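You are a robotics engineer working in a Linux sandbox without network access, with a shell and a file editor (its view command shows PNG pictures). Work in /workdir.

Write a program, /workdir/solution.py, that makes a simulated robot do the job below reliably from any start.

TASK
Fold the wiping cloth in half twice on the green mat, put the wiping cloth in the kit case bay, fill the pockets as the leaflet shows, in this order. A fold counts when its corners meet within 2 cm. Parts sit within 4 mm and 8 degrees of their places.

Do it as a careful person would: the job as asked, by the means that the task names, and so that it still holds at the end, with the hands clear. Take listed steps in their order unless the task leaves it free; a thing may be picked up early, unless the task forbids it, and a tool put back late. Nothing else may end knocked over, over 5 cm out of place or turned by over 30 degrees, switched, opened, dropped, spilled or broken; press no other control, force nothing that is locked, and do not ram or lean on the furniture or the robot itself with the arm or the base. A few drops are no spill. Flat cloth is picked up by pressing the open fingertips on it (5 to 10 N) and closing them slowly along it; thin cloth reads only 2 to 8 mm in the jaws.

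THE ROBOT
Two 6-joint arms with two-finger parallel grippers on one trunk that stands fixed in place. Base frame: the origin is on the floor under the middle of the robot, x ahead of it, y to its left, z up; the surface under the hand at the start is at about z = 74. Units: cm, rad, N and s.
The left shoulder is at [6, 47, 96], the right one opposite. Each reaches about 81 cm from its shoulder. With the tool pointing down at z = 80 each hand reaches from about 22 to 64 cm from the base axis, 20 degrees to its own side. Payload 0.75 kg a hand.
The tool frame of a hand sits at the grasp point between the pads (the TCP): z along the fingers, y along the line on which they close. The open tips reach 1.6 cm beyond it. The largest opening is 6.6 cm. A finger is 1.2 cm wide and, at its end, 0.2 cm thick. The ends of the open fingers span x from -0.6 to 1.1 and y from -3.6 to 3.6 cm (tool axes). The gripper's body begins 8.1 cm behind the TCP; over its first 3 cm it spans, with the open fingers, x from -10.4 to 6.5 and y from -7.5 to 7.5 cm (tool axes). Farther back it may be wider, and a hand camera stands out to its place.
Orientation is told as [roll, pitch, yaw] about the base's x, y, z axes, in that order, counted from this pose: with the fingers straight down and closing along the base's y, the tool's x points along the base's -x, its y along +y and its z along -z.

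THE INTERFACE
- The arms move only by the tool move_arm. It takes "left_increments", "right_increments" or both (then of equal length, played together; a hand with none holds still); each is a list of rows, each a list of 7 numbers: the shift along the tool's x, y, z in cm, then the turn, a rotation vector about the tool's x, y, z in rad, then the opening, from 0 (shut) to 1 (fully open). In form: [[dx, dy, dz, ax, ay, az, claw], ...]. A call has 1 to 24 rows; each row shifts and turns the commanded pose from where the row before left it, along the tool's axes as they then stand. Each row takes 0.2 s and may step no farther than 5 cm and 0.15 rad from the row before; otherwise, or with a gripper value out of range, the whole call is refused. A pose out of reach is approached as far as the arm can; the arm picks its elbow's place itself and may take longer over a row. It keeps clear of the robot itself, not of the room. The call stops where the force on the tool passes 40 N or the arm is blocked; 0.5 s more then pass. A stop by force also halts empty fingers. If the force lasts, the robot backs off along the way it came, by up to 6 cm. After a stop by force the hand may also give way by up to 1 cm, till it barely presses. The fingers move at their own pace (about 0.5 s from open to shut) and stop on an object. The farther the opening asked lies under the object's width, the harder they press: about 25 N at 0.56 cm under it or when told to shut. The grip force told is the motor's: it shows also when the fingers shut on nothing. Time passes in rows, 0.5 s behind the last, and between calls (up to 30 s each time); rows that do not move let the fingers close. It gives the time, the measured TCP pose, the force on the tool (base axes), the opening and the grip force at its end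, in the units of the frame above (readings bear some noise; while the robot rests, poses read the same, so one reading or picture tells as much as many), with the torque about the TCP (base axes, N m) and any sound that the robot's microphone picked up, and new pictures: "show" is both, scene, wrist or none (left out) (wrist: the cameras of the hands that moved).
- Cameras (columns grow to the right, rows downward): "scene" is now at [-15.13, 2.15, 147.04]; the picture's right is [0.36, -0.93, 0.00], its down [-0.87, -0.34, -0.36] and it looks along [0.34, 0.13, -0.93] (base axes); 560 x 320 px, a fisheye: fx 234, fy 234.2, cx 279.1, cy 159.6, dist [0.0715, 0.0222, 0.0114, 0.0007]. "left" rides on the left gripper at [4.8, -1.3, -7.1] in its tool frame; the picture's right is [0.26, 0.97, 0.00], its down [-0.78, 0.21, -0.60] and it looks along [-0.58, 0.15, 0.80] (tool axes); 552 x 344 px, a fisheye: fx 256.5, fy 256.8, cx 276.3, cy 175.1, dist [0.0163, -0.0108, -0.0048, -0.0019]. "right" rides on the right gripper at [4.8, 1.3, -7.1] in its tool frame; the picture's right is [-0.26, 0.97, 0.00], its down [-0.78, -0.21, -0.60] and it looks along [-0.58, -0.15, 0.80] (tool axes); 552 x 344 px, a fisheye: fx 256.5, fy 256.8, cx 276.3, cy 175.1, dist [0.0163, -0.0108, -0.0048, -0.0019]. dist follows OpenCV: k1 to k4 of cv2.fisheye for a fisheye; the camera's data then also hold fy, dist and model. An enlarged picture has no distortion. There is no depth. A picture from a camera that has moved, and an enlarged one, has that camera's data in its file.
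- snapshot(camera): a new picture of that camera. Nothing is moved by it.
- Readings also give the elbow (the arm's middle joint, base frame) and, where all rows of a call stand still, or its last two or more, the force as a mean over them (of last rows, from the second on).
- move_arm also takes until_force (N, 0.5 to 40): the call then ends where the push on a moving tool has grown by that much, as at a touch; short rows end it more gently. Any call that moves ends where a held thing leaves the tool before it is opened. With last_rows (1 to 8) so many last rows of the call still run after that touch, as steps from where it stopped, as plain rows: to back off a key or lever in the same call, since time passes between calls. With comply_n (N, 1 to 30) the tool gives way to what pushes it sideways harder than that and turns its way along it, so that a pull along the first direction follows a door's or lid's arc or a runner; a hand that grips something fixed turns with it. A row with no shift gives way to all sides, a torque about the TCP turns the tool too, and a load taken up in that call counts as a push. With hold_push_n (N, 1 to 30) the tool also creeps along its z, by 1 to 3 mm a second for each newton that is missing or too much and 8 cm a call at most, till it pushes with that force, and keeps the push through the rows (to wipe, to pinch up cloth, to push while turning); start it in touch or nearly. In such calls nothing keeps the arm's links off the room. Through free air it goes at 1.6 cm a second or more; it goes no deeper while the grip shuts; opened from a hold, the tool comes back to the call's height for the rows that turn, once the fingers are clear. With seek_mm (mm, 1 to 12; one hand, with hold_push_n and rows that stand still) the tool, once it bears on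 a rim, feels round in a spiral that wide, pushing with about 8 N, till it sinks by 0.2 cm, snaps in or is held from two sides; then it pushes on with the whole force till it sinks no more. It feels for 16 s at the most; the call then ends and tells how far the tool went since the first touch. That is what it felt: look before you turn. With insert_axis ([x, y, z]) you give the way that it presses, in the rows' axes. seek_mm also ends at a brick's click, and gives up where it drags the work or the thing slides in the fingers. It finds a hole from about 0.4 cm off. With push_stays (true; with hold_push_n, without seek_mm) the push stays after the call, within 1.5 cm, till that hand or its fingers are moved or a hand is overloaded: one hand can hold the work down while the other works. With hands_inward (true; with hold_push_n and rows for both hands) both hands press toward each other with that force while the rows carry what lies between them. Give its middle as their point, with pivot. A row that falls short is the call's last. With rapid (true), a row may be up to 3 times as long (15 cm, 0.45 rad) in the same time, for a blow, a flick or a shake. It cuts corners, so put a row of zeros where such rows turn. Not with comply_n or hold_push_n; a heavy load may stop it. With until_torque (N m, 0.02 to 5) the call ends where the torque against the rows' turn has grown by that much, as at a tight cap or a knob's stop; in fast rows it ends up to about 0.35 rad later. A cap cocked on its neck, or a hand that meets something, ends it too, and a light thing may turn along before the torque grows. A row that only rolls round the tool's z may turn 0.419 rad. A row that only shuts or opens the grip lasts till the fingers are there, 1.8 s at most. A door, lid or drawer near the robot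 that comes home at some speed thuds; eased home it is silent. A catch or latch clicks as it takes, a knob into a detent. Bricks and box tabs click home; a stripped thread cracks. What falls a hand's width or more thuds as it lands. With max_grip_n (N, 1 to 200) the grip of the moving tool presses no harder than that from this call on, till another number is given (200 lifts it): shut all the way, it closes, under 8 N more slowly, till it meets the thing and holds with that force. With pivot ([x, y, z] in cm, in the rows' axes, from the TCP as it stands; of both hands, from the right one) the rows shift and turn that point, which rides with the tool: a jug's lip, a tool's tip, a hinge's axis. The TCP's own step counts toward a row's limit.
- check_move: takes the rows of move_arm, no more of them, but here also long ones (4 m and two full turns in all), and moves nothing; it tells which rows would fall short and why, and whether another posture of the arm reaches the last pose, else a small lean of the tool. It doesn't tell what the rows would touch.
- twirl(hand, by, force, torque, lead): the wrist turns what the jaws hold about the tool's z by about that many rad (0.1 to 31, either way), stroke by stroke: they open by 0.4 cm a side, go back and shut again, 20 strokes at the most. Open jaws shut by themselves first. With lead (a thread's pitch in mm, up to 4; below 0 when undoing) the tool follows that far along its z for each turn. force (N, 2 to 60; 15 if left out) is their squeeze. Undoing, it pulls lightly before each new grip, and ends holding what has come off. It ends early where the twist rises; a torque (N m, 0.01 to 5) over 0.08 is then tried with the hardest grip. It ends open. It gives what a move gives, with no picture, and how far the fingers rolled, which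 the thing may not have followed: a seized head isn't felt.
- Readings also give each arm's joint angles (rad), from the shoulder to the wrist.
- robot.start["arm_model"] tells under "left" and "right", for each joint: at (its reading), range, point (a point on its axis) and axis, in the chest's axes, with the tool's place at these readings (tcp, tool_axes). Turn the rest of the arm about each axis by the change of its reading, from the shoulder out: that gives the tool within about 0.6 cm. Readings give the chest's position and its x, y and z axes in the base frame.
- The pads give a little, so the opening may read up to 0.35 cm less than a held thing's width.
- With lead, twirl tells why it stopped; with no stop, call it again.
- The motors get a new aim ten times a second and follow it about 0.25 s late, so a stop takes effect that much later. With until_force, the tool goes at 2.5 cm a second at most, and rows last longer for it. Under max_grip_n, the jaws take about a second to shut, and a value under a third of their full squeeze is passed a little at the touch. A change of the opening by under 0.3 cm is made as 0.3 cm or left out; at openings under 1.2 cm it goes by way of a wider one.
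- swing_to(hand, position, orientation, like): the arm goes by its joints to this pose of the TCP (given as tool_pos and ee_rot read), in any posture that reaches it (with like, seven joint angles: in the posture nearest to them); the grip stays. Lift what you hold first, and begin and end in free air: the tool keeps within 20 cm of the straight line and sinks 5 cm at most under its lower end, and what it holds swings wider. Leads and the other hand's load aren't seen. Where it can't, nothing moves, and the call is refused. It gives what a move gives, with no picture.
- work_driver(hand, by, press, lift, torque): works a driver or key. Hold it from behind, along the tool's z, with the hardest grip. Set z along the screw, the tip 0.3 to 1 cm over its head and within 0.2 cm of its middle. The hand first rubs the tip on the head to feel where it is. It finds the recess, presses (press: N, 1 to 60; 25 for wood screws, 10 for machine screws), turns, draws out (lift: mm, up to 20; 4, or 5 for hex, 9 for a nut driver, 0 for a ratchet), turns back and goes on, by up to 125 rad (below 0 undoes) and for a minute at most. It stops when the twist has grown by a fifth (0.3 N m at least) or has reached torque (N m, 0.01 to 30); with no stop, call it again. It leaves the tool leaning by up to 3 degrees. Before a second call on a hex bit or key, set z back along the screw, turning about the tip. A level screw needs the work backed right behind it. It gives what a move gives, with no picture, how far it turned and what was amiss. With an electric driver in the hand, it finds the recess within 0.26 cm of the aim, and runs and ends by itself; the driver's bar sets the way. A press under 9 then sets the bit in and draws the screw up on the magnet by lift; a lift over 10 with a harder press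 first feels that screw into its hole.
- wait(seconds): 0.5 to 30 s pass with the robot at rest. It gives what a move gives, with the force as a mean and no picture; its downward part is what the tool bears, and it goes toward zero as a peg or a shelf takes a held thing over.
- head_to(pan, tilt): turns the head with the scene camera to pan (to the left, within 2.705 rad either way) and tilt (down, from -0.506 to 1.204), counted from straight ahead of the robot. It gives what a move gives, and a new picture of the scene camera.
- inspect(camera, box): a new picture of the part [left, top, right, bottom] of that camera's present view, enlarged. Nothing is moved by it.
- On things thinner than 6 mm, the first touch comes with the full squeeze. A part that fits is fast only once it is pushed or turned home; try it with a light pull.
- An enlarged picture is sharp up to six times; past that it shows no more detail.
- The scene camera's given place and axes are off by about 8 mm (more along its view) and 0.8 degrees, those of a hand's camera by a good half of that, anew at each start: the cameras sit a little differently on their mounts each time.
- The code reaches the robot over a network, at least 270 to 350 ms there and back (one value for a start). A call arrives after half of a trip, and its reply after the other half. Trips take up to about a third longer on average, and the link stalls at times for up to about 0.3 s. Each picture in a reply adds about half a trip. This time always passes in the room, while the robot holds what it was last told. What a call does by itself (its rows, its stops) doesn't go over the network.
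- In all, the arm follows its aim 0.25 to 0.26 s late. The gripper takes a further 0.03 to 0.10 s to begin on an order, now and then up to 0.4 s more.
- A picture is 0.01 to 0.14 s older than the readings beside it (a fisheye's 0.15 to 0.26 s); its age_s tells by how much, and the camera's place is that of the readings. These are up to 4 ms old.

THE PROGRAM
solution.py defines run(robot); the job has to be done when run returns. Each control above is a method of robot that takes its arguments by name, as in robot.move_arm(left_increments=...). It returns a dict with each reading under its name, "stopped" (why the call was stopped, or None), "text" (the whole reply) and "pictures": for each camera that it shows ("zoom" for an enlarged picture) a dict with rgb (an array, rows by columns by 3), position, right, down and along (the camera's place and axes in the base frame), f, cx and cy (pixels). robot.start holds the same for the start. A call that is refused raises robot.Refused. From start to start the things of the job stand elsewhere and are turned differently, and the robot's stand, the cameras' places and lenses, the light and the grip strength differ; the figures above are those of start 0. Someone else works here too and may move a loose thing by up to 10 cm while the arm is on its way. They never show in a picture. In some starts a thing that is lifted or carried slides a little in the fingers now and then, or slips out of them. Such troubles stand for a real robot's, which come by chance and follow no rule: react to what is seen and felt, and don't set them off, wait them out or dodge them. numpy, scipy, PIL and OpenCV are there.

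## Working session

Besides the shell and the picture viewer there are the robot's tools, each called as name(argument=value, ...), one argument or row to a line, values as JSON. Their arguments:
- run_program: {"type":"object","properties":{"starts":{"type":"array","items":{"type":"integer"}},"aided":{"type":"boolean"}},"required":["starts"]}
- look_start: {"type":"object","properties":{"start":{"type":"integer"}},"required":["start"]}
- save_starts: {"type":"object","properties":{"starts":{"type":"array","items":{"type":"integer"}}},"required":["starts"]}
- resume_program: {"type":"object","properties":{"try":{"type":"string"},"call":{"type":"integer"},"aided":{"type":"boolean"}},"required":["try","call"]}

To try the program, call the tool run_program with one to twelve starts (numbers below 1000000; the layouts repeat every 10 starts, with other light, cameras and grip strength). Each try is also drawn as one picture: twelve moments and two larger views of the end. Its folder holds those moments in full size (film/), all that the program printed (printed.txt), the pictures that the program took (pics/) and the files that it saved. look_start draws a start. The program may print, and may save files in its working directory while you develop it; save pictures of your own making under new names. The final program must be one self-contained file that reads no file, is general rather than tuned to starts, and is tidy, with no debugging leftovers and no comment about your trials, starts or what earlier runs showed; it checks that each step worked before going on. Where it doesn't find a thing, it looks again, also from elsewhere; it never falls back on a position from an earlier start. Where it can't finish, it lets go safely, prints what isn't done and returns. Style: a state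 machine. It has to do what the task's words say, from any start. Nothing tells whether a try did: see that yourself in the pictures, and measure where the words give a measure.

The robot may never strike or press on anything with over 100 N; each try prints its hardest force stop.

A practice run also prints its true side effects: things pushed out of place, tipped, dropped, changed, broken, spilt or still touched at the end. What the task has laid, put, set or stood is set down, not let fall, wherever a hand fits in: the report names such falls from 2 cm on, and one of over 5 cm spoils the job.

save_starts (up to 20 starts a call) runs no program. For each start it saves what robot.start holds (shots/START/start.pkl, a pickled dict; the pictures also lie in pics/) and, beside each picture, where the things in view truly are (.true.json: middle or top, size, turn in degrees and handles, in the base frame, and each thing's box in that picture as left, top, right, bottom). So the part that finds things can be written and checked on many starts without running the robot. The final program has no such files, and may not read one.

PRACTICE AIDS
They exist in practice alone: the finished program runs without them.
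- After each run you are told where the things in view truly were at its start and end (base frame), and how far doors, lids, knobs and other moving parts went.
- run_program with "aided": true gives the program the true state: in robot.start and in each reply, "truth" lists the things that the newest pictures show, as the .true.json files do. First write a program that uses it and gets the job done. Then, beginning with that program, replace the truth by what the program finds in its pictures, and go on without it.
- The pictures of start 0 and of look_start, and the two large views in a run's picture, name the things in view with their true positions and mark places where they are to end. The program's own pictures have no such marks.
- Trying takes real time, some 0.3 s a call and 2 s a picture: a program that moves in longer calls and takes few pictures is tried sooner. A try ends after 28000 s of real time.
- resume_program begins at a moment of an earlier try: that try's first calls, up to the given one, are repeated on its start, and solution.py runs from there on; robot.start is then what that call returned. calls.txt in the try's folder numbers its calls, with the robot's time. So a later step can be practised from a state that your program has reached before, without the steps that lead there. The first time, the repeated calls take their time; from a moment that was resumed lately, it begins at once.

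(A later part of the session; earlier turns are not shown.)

```bash
cd /workdir; cat src/40_cloth.py
```

```text
# ---------------------------------------------------------------- seeing the cloth

class Cloth:
    """The cloth's outline as the scene camera, or an arm's, shows it."""

    STEP = 0.15

    def __init__(self, rig, centre, span=50.0, height=0.2, width=None, yaw=0.0, arm=None):
        self.view = rig.zoom(rectangle(at(centre, TABLE), yaw, span, width or span), arm)
        grid = level_grid(at(centre, TABLE + height), yaw, span, width or span, self.STEP)
        mask = sample(yellow_mask(self.view).astype(np.float32), self.view.project(grid)) > 0.5
        labels, _ = ndimage.label(ndimage.binary_opening(mask, iterations=2))
        areas = np.bincount(labels.ravel()) * self.STEP ** 2
        self.points = grid[(labels > 0) & (areas[labels] >= min(25, areas[1:].max(initial=0)))] * [1, 1, 0]
        self.area = len(self.points) * self.STEP ** 2
        if self.area < 3:
            raise Trouble("the cloth is not in view")
        middle, sides, angle = cv2.minAreaRect(self.points[:, :2].astype(np.float32))
        self.centre = at(middle, 0)
        self.length, self.width = max(sides), min(sides)
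        self.yaw = np.radians(angle) + (np.pi / 2 if sides[1] > sides[0] else 0)

    def axis(self, direction):
        """The direction along the cloth's sides that is nearest to this one."""
        return toward(heading(direction) + wrap(self.yaw - heading(direction), np.pi / 2))

    def corner(self, direction):
        return self.points[np.argmax(self.points @ direction)]

    def edge(self, point, direction):
        """Where the line through this point leaves the cloth in this direction."""
        offsets = self.points - point
        return point + direction * (offsets[abs(offsets @ left_of(direction)) < 0.6] @ direction).max()


# ---------------------------------------------------------------- handling cloth

def park(rig, arms=None):
    rig.move({arm: [arm.upright([34, 33 * arm.side, 98], -0.9 * arm.side)] for arm in arms or rig.arms})


def withdraw(rig, arms):
    """Takes the hands up and outward, then out of the scene camera's way."""
    rig.move({arm: [arm.reaching(at(arm.tip + [1, 4 * arm.side, 0], 90), arm.pose.R)] for arm in arms})
    park(rig, arms)


def press_on(rig, goals, opening, force, plumb=False, **options):
    """Lowers the fingertips onto the cloth and presses them on it."""
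    for height, step in ((6, 3.0), (2.2, 2.0), (1.2, 0.5), (0.4, 0.4)):
        rig.move({arm: [raised(goal, height)] for arm, goal in goals.items()}, step, still=1, opening=opening)
    push = dict(hold_push_n=force, **(downward(goals) if plumb else {}))
    rig.grip(goals, [opening] * 8, **push, **options)
    return push


def closing_gaps(opening, last=0.0):
    return [*np.linspace(opening, 1.3, int((opening - 1.3) / 0.45) + 1), last, last, last]


def pinch(rig, plans, force, plumb=False):
    """Presses the open fingers on the cloth and closes them along it, by each arm's (pose, opening) steps."""
    opening = next(iter(plans.values()))[0][1]
    push = press_on(rig, {arm: plan[0][0] for arm, plan in plans.items()}, opening, force, plumb)
    for _ in range(4):
        if rig.follow(plans, **push):
            break
        plans = {arm: plan[min(sum(gap > arm.gap for _, gap in plan[1:]), len(plan) - 3):]
                 for arm, plan in plans.items()}


def edge_pinch_plan(edge, inward, R, opening, thickness, most, margin=0.9, last=0.0):
    """Steps in which one finger stays on the cloth while the other sweeps its edge in along the mat."""
    pinned = at(edge, TABLE) + inward * (opening - margin)
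    plan = []
    for gap in closing_gaps(opening, last):
        angle = min(np.arcsin(min(thickness / max(gap, 1.3), 1)), most)
        height = (max(gap, 0.5) / 2 + 0.2) * np.sin(angle) + 0.5 * abs(R[2, 0])
        plan.append((tipped(pinned - inward * gap / 2 * np.cos(angle) + UP * height, tilt(inward, angle) @ R), gap))
    return plan


def across(arm, tips, closing, least=0.0, facing=1):
    """The tool's turn with a level closing line, leaned inward about that line as far as the reach needs."""
    inward = left_of(closing) * -np.sign(left_of(closing)[1]) * arm.side
    R = rz(heading(inward * facing)) @ TOOL_DOWN
    return tilt(inward, arm.lean_for([tip + UP * height for tip in tips for height in (0, 5)], R, inward, least)) @ R


def let_go(rig, shifts, openings):
    """Opens the fingers step by step, each hand shifting by half of its opening along its direction."""
    rig.play({arm: [(direction * step / 2, STILL, opening) for step, opening in zip(np.diff([0, *openings]), openings)]
              for arm, direction in shifts.items()})


def slide(rig, holds, centre, goal, angle, thickness, stretch=0.04):
    """Slides the cloth under a shut fingertip of each hand, turning it about its centre."""
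    steps = np.linspace(0, 1, int(max(abs(angle) * 12, norm((goal - centre)[:2])) / 1.2) + 3)
    plans = {}
    for arm, hold in holds.items():
        tips = [at(centre + (goal - centre) * t + rz(angle * t) @ (hold - centre) * (1 + stretch * min(1, 4 * t)),
                   TABLE + thickness) for t in steps]
        out = toward(arm.bearing(tips[-1]))
        turns = [rz(arm.bearing(tips[-1]) + angle * (t - 1) * OPT['spin'] - 0.8) @ TOOL_DOWN for t in steps]
        lean = arm.lean_for(tips, turns[-1], out)
        plans[arm] = [(tipped(tip, tilt(out, max(lean * t, arm.lean_for([tip], R, out))) @ R), 0.0) for t, tip, R in zip(steps, tips, turns)]
        plans[arm] += plans[arm][-1:]
    press_on(rig, {arm: plan[0][0] for arm, plan in plans.items()}, 0.0, 4)
    rig.follow(plans, hold_push_n=4)
    rig.move({arm: [raised(arm.pose, 10)] for arm in holds}, step=2)
    withdraw(rig, holds)


def downward(arms):
    """The option that makes the hands press straight down, however they lean."""
    return dict(insert_axis=[float(v) for v in unit(sum(arm.aim.T @ -UP for arm in arms))])


def frame_of(cloth):
    """The middle of the cloth's corners, the direction of its sides that run ahead, and their length."""
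    ahead = cloth.axis(AHEAD)
    corners = np.array([cloth.corner(ahead * a + left_of(ahead) * b) for a, b in ((1, 1), (1, -1), (-1, -1), (-1, 1))])
    sides = corners[:2] - corners[:1:-1]
    if cloth.width > 0.8 * cloth.length:
        return corners.mean(0), unit(unit(corners[:2] - corners[2:]).sum(0)), norm(corners - corners.mean(0)).mean() * np.sqrt(2)
    return corners.mean(0), unit(sides.sum(0)), norm(sides).mean()


def laying_path(drop, low, drag=3):
    """Stations (way back, height, share of the final lean) that lay down a cloth hanging by this much."""
    return [(0, drop + 0.9, 0), (2 + drag, drop - 2.4, 0.2), (drop / 2 + drag, drop / 2, 0.7),
            (drop + drag - 2, low + 1.5, 1), (drop + drag, low, 1)]


def pinch_plan(spot, R, opening=4.4):
    return [(tipped(at(spot, TABLE + 0.15 + 0.5 * abs(R[2, 0])), R), gap) for gap in closing_gaps(opening)]


def fold_by_hanging(rig, cloth, goal):
    """Lifts the cloth by the middle of its sides, so that its halves hang together, and lays it down so."""
    centre, ahead, length = frame_of(cloth)
    offsets = {arm: left_of(ahead) * arm.side * (length / 2 - 1.9) for arm in rig.arms}
    turns = {arm: tilt(-ahead, OPT['bias']) @ across(arm, [at(centre + offsets[arm] + ahead, TABLE)], ahead) for arm in rig.arms}
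    pinch(rig, {arm: pinch_plan(centre + offsets[arm], turns[arm], OPT['op1']) for arm in rig.arms}, OPT['f1'], True)

    def go(*stations, **options):
        rig.move({arm: [arm.reaching(at(point + rz(-heading(ahead) * turned) @ offsets[arm] * 0.99, TABLE + height),
                                     tilt(AHEAD, lean * 0.4) @ rz(-heading(ahead) * turned) @ turns[arm])
                        for point, height, turned, lean in stations] for arm in rig.arms}, **options)

    go((centre, 7, 0, 0), step=1.5, still=1)
    state(rig, 'LIFT'); look(rig, 'lift1', centre, 40)
    if min(arm.gap for arm in rig.arms) < 0.1:
        return False
    drop = length / 2 - 1.7
    begin = goal + AHEAD * 11.25
    end = begin - AHEAD * (drop + 3)
    go((centre, drop + 4, 0, 0), step=2)
    go(*[(centre + (begin - centre) * t, drop + 4, t, 0) for t in (0.25, 0.5, 0.75, 1)], step=2, still=3); look(rig, 'hang1', begin + AHEAD * 6, 40)
    go(*[(begin - AHEAD * back, height, 1, lean) for back, height, lean in laying_path(drop, 1.1)], step=1.2, still=1)
    let_go(rig, {arm: -AHEAD for arm in rig.arms}, (1.5, 2.6, 2.6))
    go((end - AHEAD * 3.2, 2.6, 1, 1), (end - AHEAD * 4.2, 10, 1, 1), step=1.2)
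    withdraw(rig, rig.arms)
    return True


def flat_hand(tip, inward, roll, gap, most=1.05):
    """The pose that lies as flat as the table lets it, with the lower fingertip (or the shut tips) at this point."""
    body = np.array([[x, y, -8.1 - TIP] for x in (-10.4, 6.5) for y in (-7.5, 7.5)])
    for lean in np.arange(most, 0, -0.02):
        R = tilt(inward, lean) @ rz(heading(-left_of(inward)) + roll) @ TOOL_DOWN
        middle = tip + R[:, 1] * np.sign(R[2, 1]) * gap / 2
        if (middle + body @ R.T)[:, 2].min() > TABLE + 0.9:
            return tipped(middle, R)


def hold_down(rig, spot, along):
    """Presses a fingertip of the left hand on the cloth and keeps it pressed."""
    pin = tipped(at(spot, TABLE + 0.5), across(rig.left, [at(spot + along * way, TABLE) for way in (0, 3)], along, 0.7))
    rig.move({rig.left: [Pose(pin.p + LEFT * 6 + UP * 9, pin.R)]}, opening=0)
    press_on(rig, {rig.left: pin}, 0.0, 4, True, push_stays=True)


def push_pin(rig, shift):
    count = int(norm(shift) / 0.4) + 1
    rig.play({rig.left: [(shift / count, STILL, 0.0)] * count + [(STILL, STILL, 0.0)]},
             hold_push_n=4, push_stays=True, **downward([rig.left]))


def lift_pin(rig):
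    held = rig.left.pose
    rig.move({rig.left: [raised(held, 6), Pose(held.p + UP * 11 + LEFT * 6, held.R)]}, step=1.5)


def find_mouth(rig, edge, along):
    """Where the right hand's camera sees farthest in under the arched edge, over a finger's width, and how far."""
    step = 0.1
    centre = at(edge + left_of(along) * 2, TABLE)
    view = rig.zoom(rectangle(centre, heading(along), 7, 7), rig.right)
    grid = level_grid(centre, heading(along), 6, 6, step)
    clear = sample(ndimage.gaussian_filter(view.rgb[..., 1] - view.rgb[..., 0], 2), view.project(grid)) > 0
    depths = np.cumprod(clear, 1).sum(1) * step - 1
    depths = ndimage.uniform_filter1d(ndimage.minimum_filter1d(depths, 11), 5)
    best = np.argmax(depths)
    return edge + along * (best * step - 3), depths[best]


def grip_corner(rig, corner, along, inward, opening=4.4):
    """Arches both layers of the open edge, slips a finger of the right hand under them and runs it to the corner."""
    left, right = rig.arms
    pose = lambda point, height=0.2, gap=opening: flat_hand(at(point, TABLE + height), inward, 0.0, gap)
    hold_down(rig, corner + along * 2 + inward * OPT['inset'], along)
    mouth = corner + along * 7.5
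    rig.move({right: [tipped(at(mouth - inward * 10, 90), tilt(inward, 0.75) @ TOOL_DOWN), pose(mouth - inward * 3 + along * 4.8, 8)]}, opening=opening)
    rig.move({right: [pose(mouth - inward * 1.8 + along * 4.8, 2.2)]}, 2.0, still=1)
    for k, way in enumerate(OPT['push']):
        push_pin(rig, along * way)
        mouth, depth = find_mouth(rig, corner + along * ((left.tip - corner) @ along + 3.3), along)
        C = tell(rig, 'mouth%d' % k); note('MOUTH', np.round([(left.tip - corner) @ along - 2, (mouth - left.tip) @ along, depth], 1))
    for height, step in ((1.3, 1.2), (0.8, 0.5), (0.3, 0.4)):
        rig.move({right: [raised(pose(mouth - inward * 1.8), height)]}, step, still=1)
    down = dict(hold_push_n=3, **downward([right]))
    rig.grip([right], [opening] * 5, **down)
    look(rig, 'arch', mouth, 20); rig.snapshot(right); note('aimed', (right.tip - mouth) @ along)
    inside = mouth + inward * OPT['under']
    rig.follow({right: [(pose(point), opening) for point in [*np.linspace(mouth - inward * 1.8, inside, 10), inside]]}, **down)
    look(rig, 'under', mouth, 20)
    rig.play({right: [(UP * 0.6, STILL, opening)] * 3, left: [(-along * 0.3, STILL, 0.0)] * 3})
    lift_pin(rig)
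    hold_down(rig, mouth + along * 5 + inward * 3, along)
    goal = corner + along * OPT['flap'] + inward * OPT['under']
    rig.move({right: [pose(goal + along, 1.2)]}, step=0.6, still=1)
    rig.move({right: [pose(goal, 1.2)]}, step=0.4, still=2)
    rig.follow({right: [(pose(goal, 1.2 + 0.6 * (1 - gap / opening), gap), gap) for gap in closing_gaps(opening)]})
    held = (right.tip - corner) @ along, (right.tip - corner) @ inward
    C = look(rig, 'shut', goal, 20); rig.snapshot(right)
    note('FLAP shut', *((C[[1, 2]] - right.tip) @ right.pose.R), right.gap, 'reckoned', np.round(held, 2))
    lift_pin(rig)
    park(rig, [left])
    rig.move({right: [Pose(right.pose.p + UP * 4 + along + inward * 0.7, right.pose.R)]}, step=1, still=2)
    C = look(rig, 'check', goal, 16); rig.snapshot(right)
    note('FLAP check', *((C[[1, 2]] - right.tip) @ right.pose.R), right.gap)
    rig.move({right: [Pose(right.pose.p - UP * 2.5 - along - inward * 0.7, right.pose.R)]}, step=1, still=1)
    return held[0] - 1.35, held[1] - 1.1


def fold_by_turning(rig, cloth, farthest):
    """Turns the strip's near half over like a page. Its open side is on the right."""
    left, right = rig.arms
    ahead = cloth.axis(AHEAD)
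    aside = left_of(ahead)
    corner = cloth.corner(-ahead - aside)
    width, length = (cloth.corner(aside - ahead) - corner) @ aside, (cloth.corner(ahead - aside) - corner) @ ahead
    flap, depth = grip_corner(rig, corner, ahead, aside)
    seen = Cloth(rig, cloth.centre, 40); C = tell(rig, 'held')
    edge = seen.edge(seen.corner(aside - ahead) - aside * OPT['spine'] + ahead * 2, -ahead)
    R = across(left, [at(edge, TABLE)], ahead, 0.3)
    pinch(rig, {left: edge_pinch_plan(edge, ahead, R, 4.8, 0.15, 0.1)}, 7, True)
    rig.move({left: [raised(left.pose, 5)], right: [raised(right.pose, 4)]}, step=1.5, still=1)
    state(rig, 'LIFT'); C = look(rig, 'lift2', corner + aside * 8, 26); note('FLAP lift', *((C[[1, 2]] - right.tip) @ right.pose.R))
    if min(arm.gap for arm in rig.arms) < 0.1:
        return False
    ends = {left: (OPT['hem'], width - OPT['spine']), right: (flap, depth)}
    target, radius = corner + ahead * (farthest - corner[0]), length / 2 - 3

    def go(*stations, **options):
        paths = {arm: [] for arm in rig.arms}
        for back, height, roll in stations:
            tips = {arm: at(target - ahead * (along + back) + aside * inset, TABLE + height) for arm, (along, inset) in ends.items()}
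            paths[left].append(left.reaching(at(tips[left], TABLE + max(height, 1.8)), R))
            paths[right].append(flat_hand(tips[right], aside, -roll, 0.0, 1.15))
        rig.move(paths, **options)

    go((length - 2 * max(flap, 3) - 6.5, 10, 0.8), (radius + 3, radius - 0.6, 1.3), step=1.5, still=2)
    pass
    ends[left] = (OPT['hem'], ends[right][1] + (left.tip - right.tip) @ aside - OPT['slack'])
    seen = Cloth(rig, target + ahead * 3 + aside * 6, 14, width=22, yaw=heading(ahead)); C = tell(rig, 'aim')
    found = seen.corner(ahead - aside) - ahead * 0.4
    note('target', found - C[[0, 3]].mean(0), 'moved', (found - target)[:2])
    target = found
    go((radius - 1, radius - 1, 1.7), (radius - 4, radius - 3, 2.1), (4, 6.2, 2.7), step=1.5, still=2)
    seen = Cloth(rig, target, 8, yaw=heading(ahead), arm=right); C = tell(rig, 'late')
    target = seen.corner(ahead - aside) - ahead * 0.4; note('late', target - C[[0, 3]].mean(0))
    go((1.2, 3.9, 2.95), step=1.0, still=1)
    go((0.3, 2.6, 2.98), step=0.7, still=1)
    go((0, 1.8, 2.98), step=0.5, still=1)
    middle = target - ahead * 8 + aside * 8
    C = look(rig, 'laid2', middle, 28); rig.snapshot(right); note('tip', right.tip - target, np.round(ends[right], 2), 'FLAP', *((C[[1, 2]] - right.tip) @ right.pose.R))
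    let_go(rig, {left: STILL}, (1.5, 2.8, 2.8))
    rig.move({left: [Pose(left.pose.p + ahead * 0.7 + UP * 4, left.pose.R), Pose(left.pose.p + ahead * 1.5 + aside * 3 + UP * 10, left.pose.R)]}, step=1.2)
    low = right.tip
    rig.follow({right: [(flat_hand(low, aside, -2.98, gap, 1.15), gap) for gap in (0.0, 1.5, 2.2, 3.0, 3.0)]})
    held = right.pose
    rig.move({right: [Pose(held.p - aside * 4.5 + UP * 1.0, held.R), Pose(held.p - aside * 7 + UP * 9, held.R @ rz(-0.4))]}, step=1.0)
    rig.move({right: [right.upright([42, -25, 96], -1.5)]})
    withdraw(rig, rig.arms)
    return True


def twist(rig, centre, goal, angle):
    """Turns and shifts the folded cloth under the open fingertips of the nearer hand."""
    arm = rig.left if centre[1] + goal[1] > 0 else rig.right
    steps = np.linspace(0, 1, int(max(abs(angle) / 0.1, norm((goal - centre)[:2]))) + 3)
    plan = []
    for t in [*steps, 1]:
        tip = at(centre + (goal - centre) * t, TABLE + 0.7)
        R = rz(arm.bearing(goal) + angle * (t - 0.5)) @ TOOL_DOWN
        out = unit(at(R[:, 0], 0)) * np.sign(R[:, 0] @ (tip - arm.shoulder))
        plan.append((tipped(tip, tilt(out, arm.lean_for([tip], R, out)) @ R), FULL_GAP))
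    rig.move({arm: [raised(plan[0][0], 14)]}, opening=FULL_GAP)
    press_on(rig, {arm: plan[0][0]}, FULL_GAP, 5)
    rig.follow({arm: plan}, hold_push_n=5)
    rig.move({arm: [raised(arm.pose, 10)]}, step=2)
    withdraw(rig, [arm])


def shovel(rig, edge, out):
    """Slips a finger of the right hand under the cloth's edge, while the left hand holds the cloth down, and shuts."""
    arm = rig.right
    spot = at(edge - out * OPT['pin'], TABLE + 0.7)
    pin = tipped(spot, across(rig.left, [spot], left_of(out), 0.68))

    def pose(depth, height, gap=FULL_GAP, aside=0.0):
        lean = 0.8 + (OPT['ramp'] - 0.8) * gap / FULL_GAP
        lower = out * np.cos(lean) - UP * np.sin(lean)
        return tipped(at(edge - out * depth + left_of(out) * aside, TABLE + height) - lower * (gap / 2 + 0.2),
                      tilt(-out, lean) @ rz(heading(left_of(out))) @ TOOL_DOWN)

    rig.move({rig.left: [raised(pin, 12)]}, opening=0)
    push = press_on(rig, {rig.left: pin}, 0.0, 5, True)
    rig.grip([rig.left], [0.0] * 2, **push, push_stays=True)
    rig.move({arm: [arm.reaching(at(edge + out * 10, 90), tilt(-out, 0.65) @ rz(heading(left_of(out))) @ TOOL_DOWN), pose(-2, 8)]}, opening=FULL_GAP)
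    for height, step in ((2.2, 2.0), (1.2, 0.5), (0.3, 0.4)):
        rig.move({arm: [pose(-1.5, height)]}, step, still=1)
    down = dict(hold_push_n=OPT['down'], insert_axis=[float(v) for v in arm.aim.T @ -UP])
    rig.grip([arm], [FULL_GAP] * 6, **down)
    low = lambda: rz(-heading(-out)) @ (arm.tip + arm.pose.R[:, 1] * -np.sign(arm.pose.R[2, 1]) * (arm.gap / 2 + 0.2) - edge)
    note('down', low(), arm.force); look(rig, 'down3', edge, 20)
    depths = np.linspace(-1.5, OPT['under'], 13)
    rig.follow({arm: [(pose(depth, 0, aside=OPT['saw'] * np.sin(k * np.pi / 3)), FULL_GAP) for k, depth in enumerate(depths)] + [(pose(depths[-1], 0), FULL_GAP)]}, **down)
    note('under', low()); look(rig, 'under3', edge, 20); rig.snapshot(arm)
    depth = low()[0]
    rig.follow({arm: [(pose(depth, 0.1 * (FULL_GAP - gap), gap), gap) for gap in closing_gaps(FULL_GAP)]})
    note('shut', low(), arm.gap); look(rig, 'shut3', edge, 20)
    rig.move({rig.left: [raised(rig.left.pose, 5), Pose(rig.left.pose.p + UP * 8 - out * 6, rig.left.pose.R)]}, step=2)


def draw_into_bay(rig, cloth, bay, entry, half):
    """Takes the folded cloth by its spine and draws it over the case's rim, so that it never hangs."""
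    arm = rig.right
    out = cloth.axis(entry)
    edge = cloth.edge(cloth.centre, out)
    R = rz(heading(left_of(out))) @ TOOL_DOWN
    shovel(rig, edge, out)
    withdraw(rig, [rig.left])
    hold = at(arm.tip, 0)
    depth = 2.0
    line = at(bay, 0)
    rim, end = line - entry * half, line + entry * (min(half - 0.6, 9.3) - depth)
    angle = wrap(heading(entry) - heading(out))

    def pose(point, height, turned=1, lead=0.7):
        return arm.reaching(at(point, TABLE + height), rz(angle * turned) @ tilt(out, -lead) @ R)

    rig.move({arm: [pose(hold + out * 1.0, 4, 0, 0.78)]}, step=1, still=1)
    state(rig, 'LIFT', [arm]); look(rig, 'lift3', hold - out * 4, 30)
    lead = 0.35
    high = 9.0
    rig.move({arm: [pose(rim - entry * 13, 6.5), pose(rim - entry * 5, high)]}, step=1.2, still=1)
    rig.settle({arm: pose(rim - entry * 5, high)}, 0.5); look(rig, 'rim3', rim - entry * 8, 36)
    rig.move({arm: [pose(rim + entry * 3, high), pose(rim + entry * 8, high - 2)]}, step=1.2, still=1); look(rig, 'half3', rim, 36)
    rig.move({arm: [pose(end - entry * 3, 4.3, 1, lead), pose(end, 3.0, 1, lead)]}, step=1.2, still=1); look(rig, 'in3', bay, 36)
    rig.move({arm: [pose(end, 1.7, 1, lead)]}, step=1, still=1)
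    let_go(rig, {arm: STILL}, (1.8, 2.8, 2.8))
    rig.move({arm: [pose(end + entry * 1.8, 6, 1, lead), pose(end + entry * 1.8, 14, 1, lead)]}, step=1.2)
    rig.move({arm: [arm.upright([25, -55, 102], 0)]})
```

```bash
cd /workdir; cat src/50_parts.py
```

```text
# ---------------------------------------------------------------- the parts and how they look

PALE, BLACK, GREY, GLASS = (190, 190, 185), (40, 40, 36), (102, 103, 103), (145, 168, 184)
GREEN, BLUE, TEAL = (37, 84, 40), (32, 52, 96), (39, 100, 101)
RED, BROWN, ORANGE, YELLOW = (108, 33, 28), (62, 43, 30), (140, 72, 29), (198, 168, 38)


class Part:
    """A stack of round layers (top, radius, rounding of its upper rim, colour), or a box of one layer.

    Its frame has the origin in the middle of its foot and z along its axis."""

    def __init__(self, name, pocket, hold, key, layers, sides=None):
        self.name, self.pocket, self.hold = name, np.array([*pocket, 0]), hold
        self.key, self.layers, self.sides, self.height = key, layers, sides, layers[-1][0]
        if sides:
            self.section, along = polygon_edges(rectangle(STILL, 0, *sides), 12)
            self.normals = np.cross(along, UP)
        else:
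            self.section = self.normals = np.array([toward(angle) for angle in np.arange(48) * np.pi / 24])
        self.radius = layers[0][1] * norm(self.section).max()
        self.pose = None

    def spans(self):
        return zip([0] + [layer[0] for layer in self.layers], self.layers)

    def width(self, direction):
        return np.ptp(self.section @ direction) * self.layers[0][1]

    def hull(self):
        """Points that enclose the part, in its frame."""
        return np.concatenate([self.section[::4] * self.layers[0][1] + UP * z for z in np.linspace(0, self.height, 5)])

    def hides(self, points, eye):
        """Which of these points of its own frame the part hides from the eye."""
        hidden = np.zeros(len(points), bool)
        for low, (top, radius, rounding, _) in self.spans():
            for z in np.linspace(low, top - rounding, 4):
                share = (z - points[:, 2]) / (eye[2] - points[:, 2])
                crossing = points + (eye - points) * share[:, None]
                inside = (crossing @ self.normals.T < radius * (self.section * self.normals).sum(1) - 0.06).all(1)
                hidden |= inside & (share > 1e-3) & (share < 1)
        return hidden

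    def outline(self, eye):
        """The edges that show from the eye, as points and tangents in the part's frame."""
        points, tangents = [], []

        def rim(ring, z, rounding, sign, shown):
            middle = ring - self.normals * rounding + UP * (z - sign * rounding)
            sight = unit(eye - middle)
            outward = unit(self.normals * abs(sight[:, 2:]) + sign * UP * abs((sight * self.normals).sum(1))[:, None])
            points.append((middle + outward * rounding)[shown])
            tangents.append(np.cross(UP, self.normals)[shown])

        for low, (top, radius, rounding, _) in self.spans():
            ring = self.section * radius
            facing = ((eye - ring) * self.normals).sum(1) > 0
            rim(ring, low, 0.0 if low else 0.08, -1, facing == (eye[2] > low))
            if rounding:
                rim(ring, top, rounding, 1, (facing != (eye[2] > top)) | bool(self.sides))
            for k in np.flatnonzero(facing != np.roll(facing, 1)):
                crease = np.linalg.lstsq(self.normals[[k - 1, k]], (ring * self.normals).sum(1)[[k - 1, k]], None)[0]
                heights = np.arange(low + 0.2, top - rounding, 0.35)
                points.append(crease + heights[:, None] * UP)
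                tangents.append(np.tile(UP, (len(heights), 1)))
        points, tangents = np.concatenate(points), np.concatenate(tangents)
        shown = ~self.hides(points, eye)
        return points[shown], tangents[shown]

    def surface(self, eye):
        """Points of the faces that show from the eye, with their colours and the share of the view that they fill."""
        points, colours, weights = [], [], []
        for low, (top, radius, _, colour) in self.spans():
            ring, normals = self.section[::3] * radius, self.normals[::3]
            heights = np.arange(low + 0.3, top, 0.7)
            faces = [(ring + UP * z, normals, 0.7 * norm(ring[1] - ring[0])) for z in heights]
            if top == self.height:
                faces += [(ring * share + UP * top, UP, share * norm(ring[1]) * 0.4 * norm(ring[1] - ring[0]))
                          for share in (0.4, 0.8)]
            for face, normal, area in faces:
                points.append(face)
                colours.append(np.tile(colour, (len(face), 1)))
                weights.append(area * np.clip((unit(eye - face) * normal).sum(1) - 0.25, 0, 1)
                               * (0.4 if colour is PALE else 1))
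        points, colours, weights = map(np.concatenate, (points, colours, weights))
        shown = (weights > 0) & ~self.hides(points, eye)
        return points[shown], colours[shown], weights[shown] / weights[shown].sum()


def kit_parts():
    """The parts in the order of the leaflet, with their pockets in the case's frame and the fingertips' height."""
    return [
        Part("air duster can", (-9.17, 12.6), 4.8, GREEN,
             [(3.32, 2.0, 0, GREEN), (7.1, 2.03, 0, GREEN), (7.7, 2.0, 0.25, GREEN), (9.6, 1.68, 0.15, PALE)]),
        Part("swab tube", (-2.96, 12.6), 4.8, BLUE,
             [(2.95, 1.2, 0, BLUE), (6.37, 1.23, 0, BLUE), (6.87, 1.2, 0, BLUE), (8.4, 1.24, 0.2, PALE)]),
        Part("solvent bottle", (3.06, 12.6), 4.0, RED,
             [(2.75, 1.7, 0, PALE), (5.85, 1.73, 0, RED), (6.4, 1.7, 0.25, PALE), (8.4, 0.9, 0.12, RED)]),
        Part("grease stick", (9.07, 12.6), 4.2, YELLOW,
             [(2.4, 1.35, 0, BROWN), (5.17, 1.38, 0, BROWN), (5.55, 1.35, 0, BROWN), (7.4, 1.39, 0.2, YELLOW)]),
        Part("wipes box", (-9.17, 7.18), 3.6, TEAL, [(5.8, 1.0, 0.08, TEAL)], (4.4, 2.8)),
        Part("ferrule cleaner", (-2.96, 7.18), 3.8, ORANGE, [(6.0, 1.0, 0.3, ORANGE), (8.0, 0.6, 0.12, GREY)]),
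        Part("eye loupe", (3.06, 7.18), 3.1, BLACK, [(4.8, 1.45, 0.3, BLACK), (5.1, 1.15, 0.08, GLASS)]),
        Part("dust cap pot", (9.07, 7.18), 3.1, RED,
             [(1.7, 1.75, 0, RED), (3.7, 1.78, 0, RED), (3.97, 1.75, 0, RED), (5.0, 1.79, 0.2, PALE)])]


def tone(rgb):
    """Two hues and a brightness, scaled by how much light and shade change them."""
    logs = np.log(np.asarray(rgb, np.float32) + 14)
    return np.stack([(logs[..., 0] - logs[..., 1]) / 0.28, (logs[..., 2] - logs[..., 1]) / 0.32,
                     logs.max(-1) / 0.55], -1)


def likeness(tones, colour):
    return np.exp(-((tones - tone(colour)) ** 2).sum(-1) / 2)


def placed(points, pose):
    return pose.p + points @ pose.R.T


def seen_from(pose, point):
    return (point - pose.p) @ pose.R


def relative(frame, pose):
    return Pose(seen_from(frame, pose.p), frame.R.T @ pose.R)


def composed(frame, pose):
    return Pose(placed(pose.p, frame), frame.R @ pose.R)


def shifts_within(reach, step, axes=(AHEAD, LEFT)):
    steps = np.arange(-round(reach / step), round(reach / step) + 1) * step
    return np.stack(np.meshgrid(*[steps] * len(axes)), -1).reshape(-1, len(axes)) @ np.array(axes)


class Matcher:
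    """Compares a picture with the looks of things at supposed poses."""

    def __init__(self, view, point, blur):
        self.view = view
        self.scale = norm(view.project(point + view.pose.R[:, 0] * 0.1) - view.project(point)) * 10
        self.roots = np.sqrt(cv2.GaussianBlur(view.rgb, (0, 0), 0.7))
        self.tones = tone(cv2.GaussianBlur(view.rgb, (0, 0), 1.0))
        sigma = max(1.0, blur * self.scale)
        soft = cv2.GaussianBlur(self.roots, (0, 0), sigma)
        self.slopes = np.stack(np.gradient(soft, axis=(1, 0)), -1) * sigma * 2.5

    def pick(self, image, points):
        pixels = np.rint(self.view.project(points)).astype(int)
        inside = ((pixels >= 0) & (pixels < image.shape[1::-1])).all(-1)
        pixels[~inside] = 0
        return image[pixels[..., 1], pixels[..., 0]], inside

    def normals(self, points, tangents):
        return unit(self.view.project(points + 0.02 * tangents) - self.view.project(points))[:, ::-1] * [1, -1]

    def edge_scores(self, points, tangents, shifts):
        """How well these edges show, from 0 to 1, under each shift."""
        normals = self.normals(points, tangents)
        slopes, inside = self.pick(self.slopes, points + shifts[:, None])
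        across = norm((slopes * normals[:, None]).sum(-1))
        along = norm((slopes * (normals[:, ::-1] * [1, -1])[:, None]).sum(-1))
        rise = np.maximum(across - 1.5 * along, 0)
        return np.where(inside, rise / (rise + 1.0), 0.3).mean(1)

    def search(self, part, poses, shifts):
        """The best score, from 0 to 1, and pose among these poses, each under all the shifts."""
        best = (0.0, poses[0])
        for pose in poses:
            eye = seen_from(pose, self.view.pose.p)
            points, colours, weights = part.surface(eye)
            tones, inside = self.pick(self.tones, placed(points, pose) + shifts[:, None])
            colour = np.where(inside, likeness(tones, colours), 0.3) @ weights
            likely = np.flatnonzero(colour >= 0.6 * colour.max())
            points, tangents = part.outline(eye)
            scores = np.sqrt(colour[likely] * self.edge_scores(placed(points, pose), tangents @ pose.R.T, shifts[likely]))
            if scores.max() > best[0]:
                best = (scores.max(), Pose(pose.p + shifts[likely[scores.argmax()]], pose.R))
        return best

    def trace(self, points, tangents, reach):
        """The nearest clear edge across each model edge: its pixel, its normal and a weight that is 0 for none."""
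        pixels, normals = self.view.project(points), self.normals(points, tangents)
        span = max(2.0, reach * self.scale)
        offsets = np.arange(-span - 3, span + 3.1, 0.5)
        grid = (pixels[:, None] + normals[:, None] * offsets[:, None]).astype(np.float32)
        strips = cv2.remap(self.roots, grid[..., 0], grid[..., 1], cv2.INTER_LINEAR, borderMode=cv2.BORDER_REPLICATE)
        rise = norm(ndimage.gaussian_filter1d(strips, 2, axis=1, order=1)) * 7
        peaks = (rise == ndimage.maximum_filter1d(rise, 5, axis=1)) & (abs(offsets) <= span)
        best = np.argmax(peaks * np.sqrt(rise) * np.exp(-(offsets / span) ** 2), 1)
        before, peak, after = (rise[np.arange(len(points)), best + k] for k in (-1, 0, 1))
        offset = offsets[best] + 0.25 * (before - after) / np.minimum(before - 2 * peak + after, -1e-9)
        inside = ((pixels > 3) & (pixels < np.array(self.roots.shape[1::-1]) - 4)).all(1)
        return pixels + normals * offset[:, None], normals, np.clip(peak - 0.3, 0, 1) * inside * (best > 0)

    def refine(self, outline, pose, freedoms, reaches=(0.25, 0.12, 0.06)):
        """Fits a pose to the picture's edges. Returns it with the share of the outline that agrees.

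        outline(pose) gives points and tangents in the thing's frame. A freedom is a shift and a turn, as large as
        may be expected."""
        freedoms = np.array(freedoms, float)
        moved = lambda x: Pose(pose.p + x @ freedoms[:, :3], turn(x @ freedoms[:, 3:]) @ pose.R)
        unknowns = np.zeros(len(freedoms))
        for reach in reaches:
            now = moved(unknowns)
            points, tangents = outline(now)
            edges, normals, weights = self.trace(placed(points, now), tangents @ now.R.T, reach)
            misses = lambda x: ((self.view.project(placed(points, moved(x))) - edges) * normals).sum(1)
            slack = max(0.6, reach * self.scale / 4)
            soften = lambda miss: weights * np.sign(miss) * np.sqrt(np.log1p((miss / slack) ** 2))
            unknowns = least_squares(lambda x: np.r_[soften(misses(x)), x], unknowns, max_nfev=10).x
        return moved(unknowns), np.mean((weights > 0.1) & (abs(misses(unknowns)) < 2 * slack))

    def fit(self, part, pose, freedoms):
        return self.refine(lambda now: part.outline(seen_from(now, self.view.pose.p)), pose, freedoms)


def sliding(shift, spin, rise=0.0):
    """The freedoms of a thing that stands on a level face."""
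    return np.diag([shift, shift, rise, 0, 0, spin])[[0, 1, 2, 5]]


def standing(part, point):
    """The poses to try for a part that stands at this point."""
    return [Pose(at(point, TABLE), rz(yaw)) for yaw in np.arange(0, np.pi, np.pi / 14 if part.sides else np.pi)]


def spot_part(matcher, part, grid):
    """The best few places for a part, from the patches of its key colour within this level grid."""
    low, (top, *_) = [span for span in part.spans() if span[1][3] is part.key][0]
    tones, inside = matcher.pick(matcher.tones, grid + UP * (low + top) / 2)
    step = norm(grid[1, 0] - grid[0, 0])
    alike = likeness(tones, part.key) * inside
    patches = ndimage.gaussian_filter(alike, 0.8 / step) - ndimage.gaussian_filter(alike, 3.0 / step)
    peaks = np.argwhere((patches == ndimage.maximum_filter(patches, int(3 / step))) & (patches > 0.08))
    found = [matcher.search(part, standing(part, grid[i, j]), shifts_within(3, 0.3))
             for i, j in sorted(peaks, key=lambda peak: -patches[tuple(peak)])[:8]]
    return sorted(found, key=lambda each: -each[0])


# ---------------------------------------------------------------- the case

class Case:
    """The kit case. Its frame has the origin under its middle and y toward the foam."""

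    WIDTH, LENGTH, RIM, WALL, FOAM, FOAM_EDGE, DEPTH, PLAY = 25.6, 32.4, 4.0, 0.5, 3.6, 4.1, 2.4, 0.1

    def __init__(self, parts):
        self.empty = list(parts)
        self.pose = None

    def mouth(self, part):
        """The middle of the part's pocket at the top of the foam."""
        return placed(part.pocket + UP * self.FOAM, self.pose)

    def corners(self, z):
        return placed(rectangle(UP * z, 0, self.WIDTH, self.LENGTH), self.pose)

    def outline(self):
        """The mouths of the empty pockets and the foam's edge, as points and tangents in the case's frame."""
        points = [part.pocket + part.section * part.layers[0][1] + part.normals * self.PLAY for part in self.empty]
        tangents = [np.cross(UP, part.normals) for part in self.empty]
        points.append(np.linspace([-11, self.FOAM_EDGE, 0], [11, self.FOAM_EDGE, 0], 40))
        tangents.append(np.tile(AHEAD, (40, 1)))
        return np.concatenate(points) + UP * self.FOAM, np.concatenate(tangents)

    def spot(self, view, centre):
        """The rough pose at which the blue rim runs round the foam and the bay."""
        step = 0.5
        grid = level_grid(at(centre, TABLE + self.RIM), 0, 80, 80, step)
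        blue = sample(cv2.GaussianBlur(blue_mask(view).astype(np.float32), (0, 0), 2), view.project(grid))
        window = level_grid(STILL, 0, 46, 46, step)
        best = (-np.inf, None)
        for yaw in np.arange(0, 2 * np.pi, 0.04):
            x, y, _ = np.moveaxis(window @ rz(yaw), -1, 0)
            outside = np.maximum(abs(x) - self.WIDTH / 2, abs(y) - self.LENGTH / 2)
            pattern = np.select([abs(outside + 0.3) < 0.5, (outside < -1) & (y > self.FOAM_EDGE + 0.5), outside < -1,
                                 (outside > 0.7) & (outside < 2.2)], [1.0, -0.3, 0.05, -0.15])
            scores = cv2.matchTemplate(blue, pattern.astype(np.float32), cv2.TM_CCORR)
            if scores.max() > best[0]:
                i, j = np.array(np.unravel_index(scores.argmax(), scores.shape)) + len(window) // 2
                best = (scores.max(), Pose(at(grid[i, j], TABLE), rz(yaw)))
        return best[1]
```

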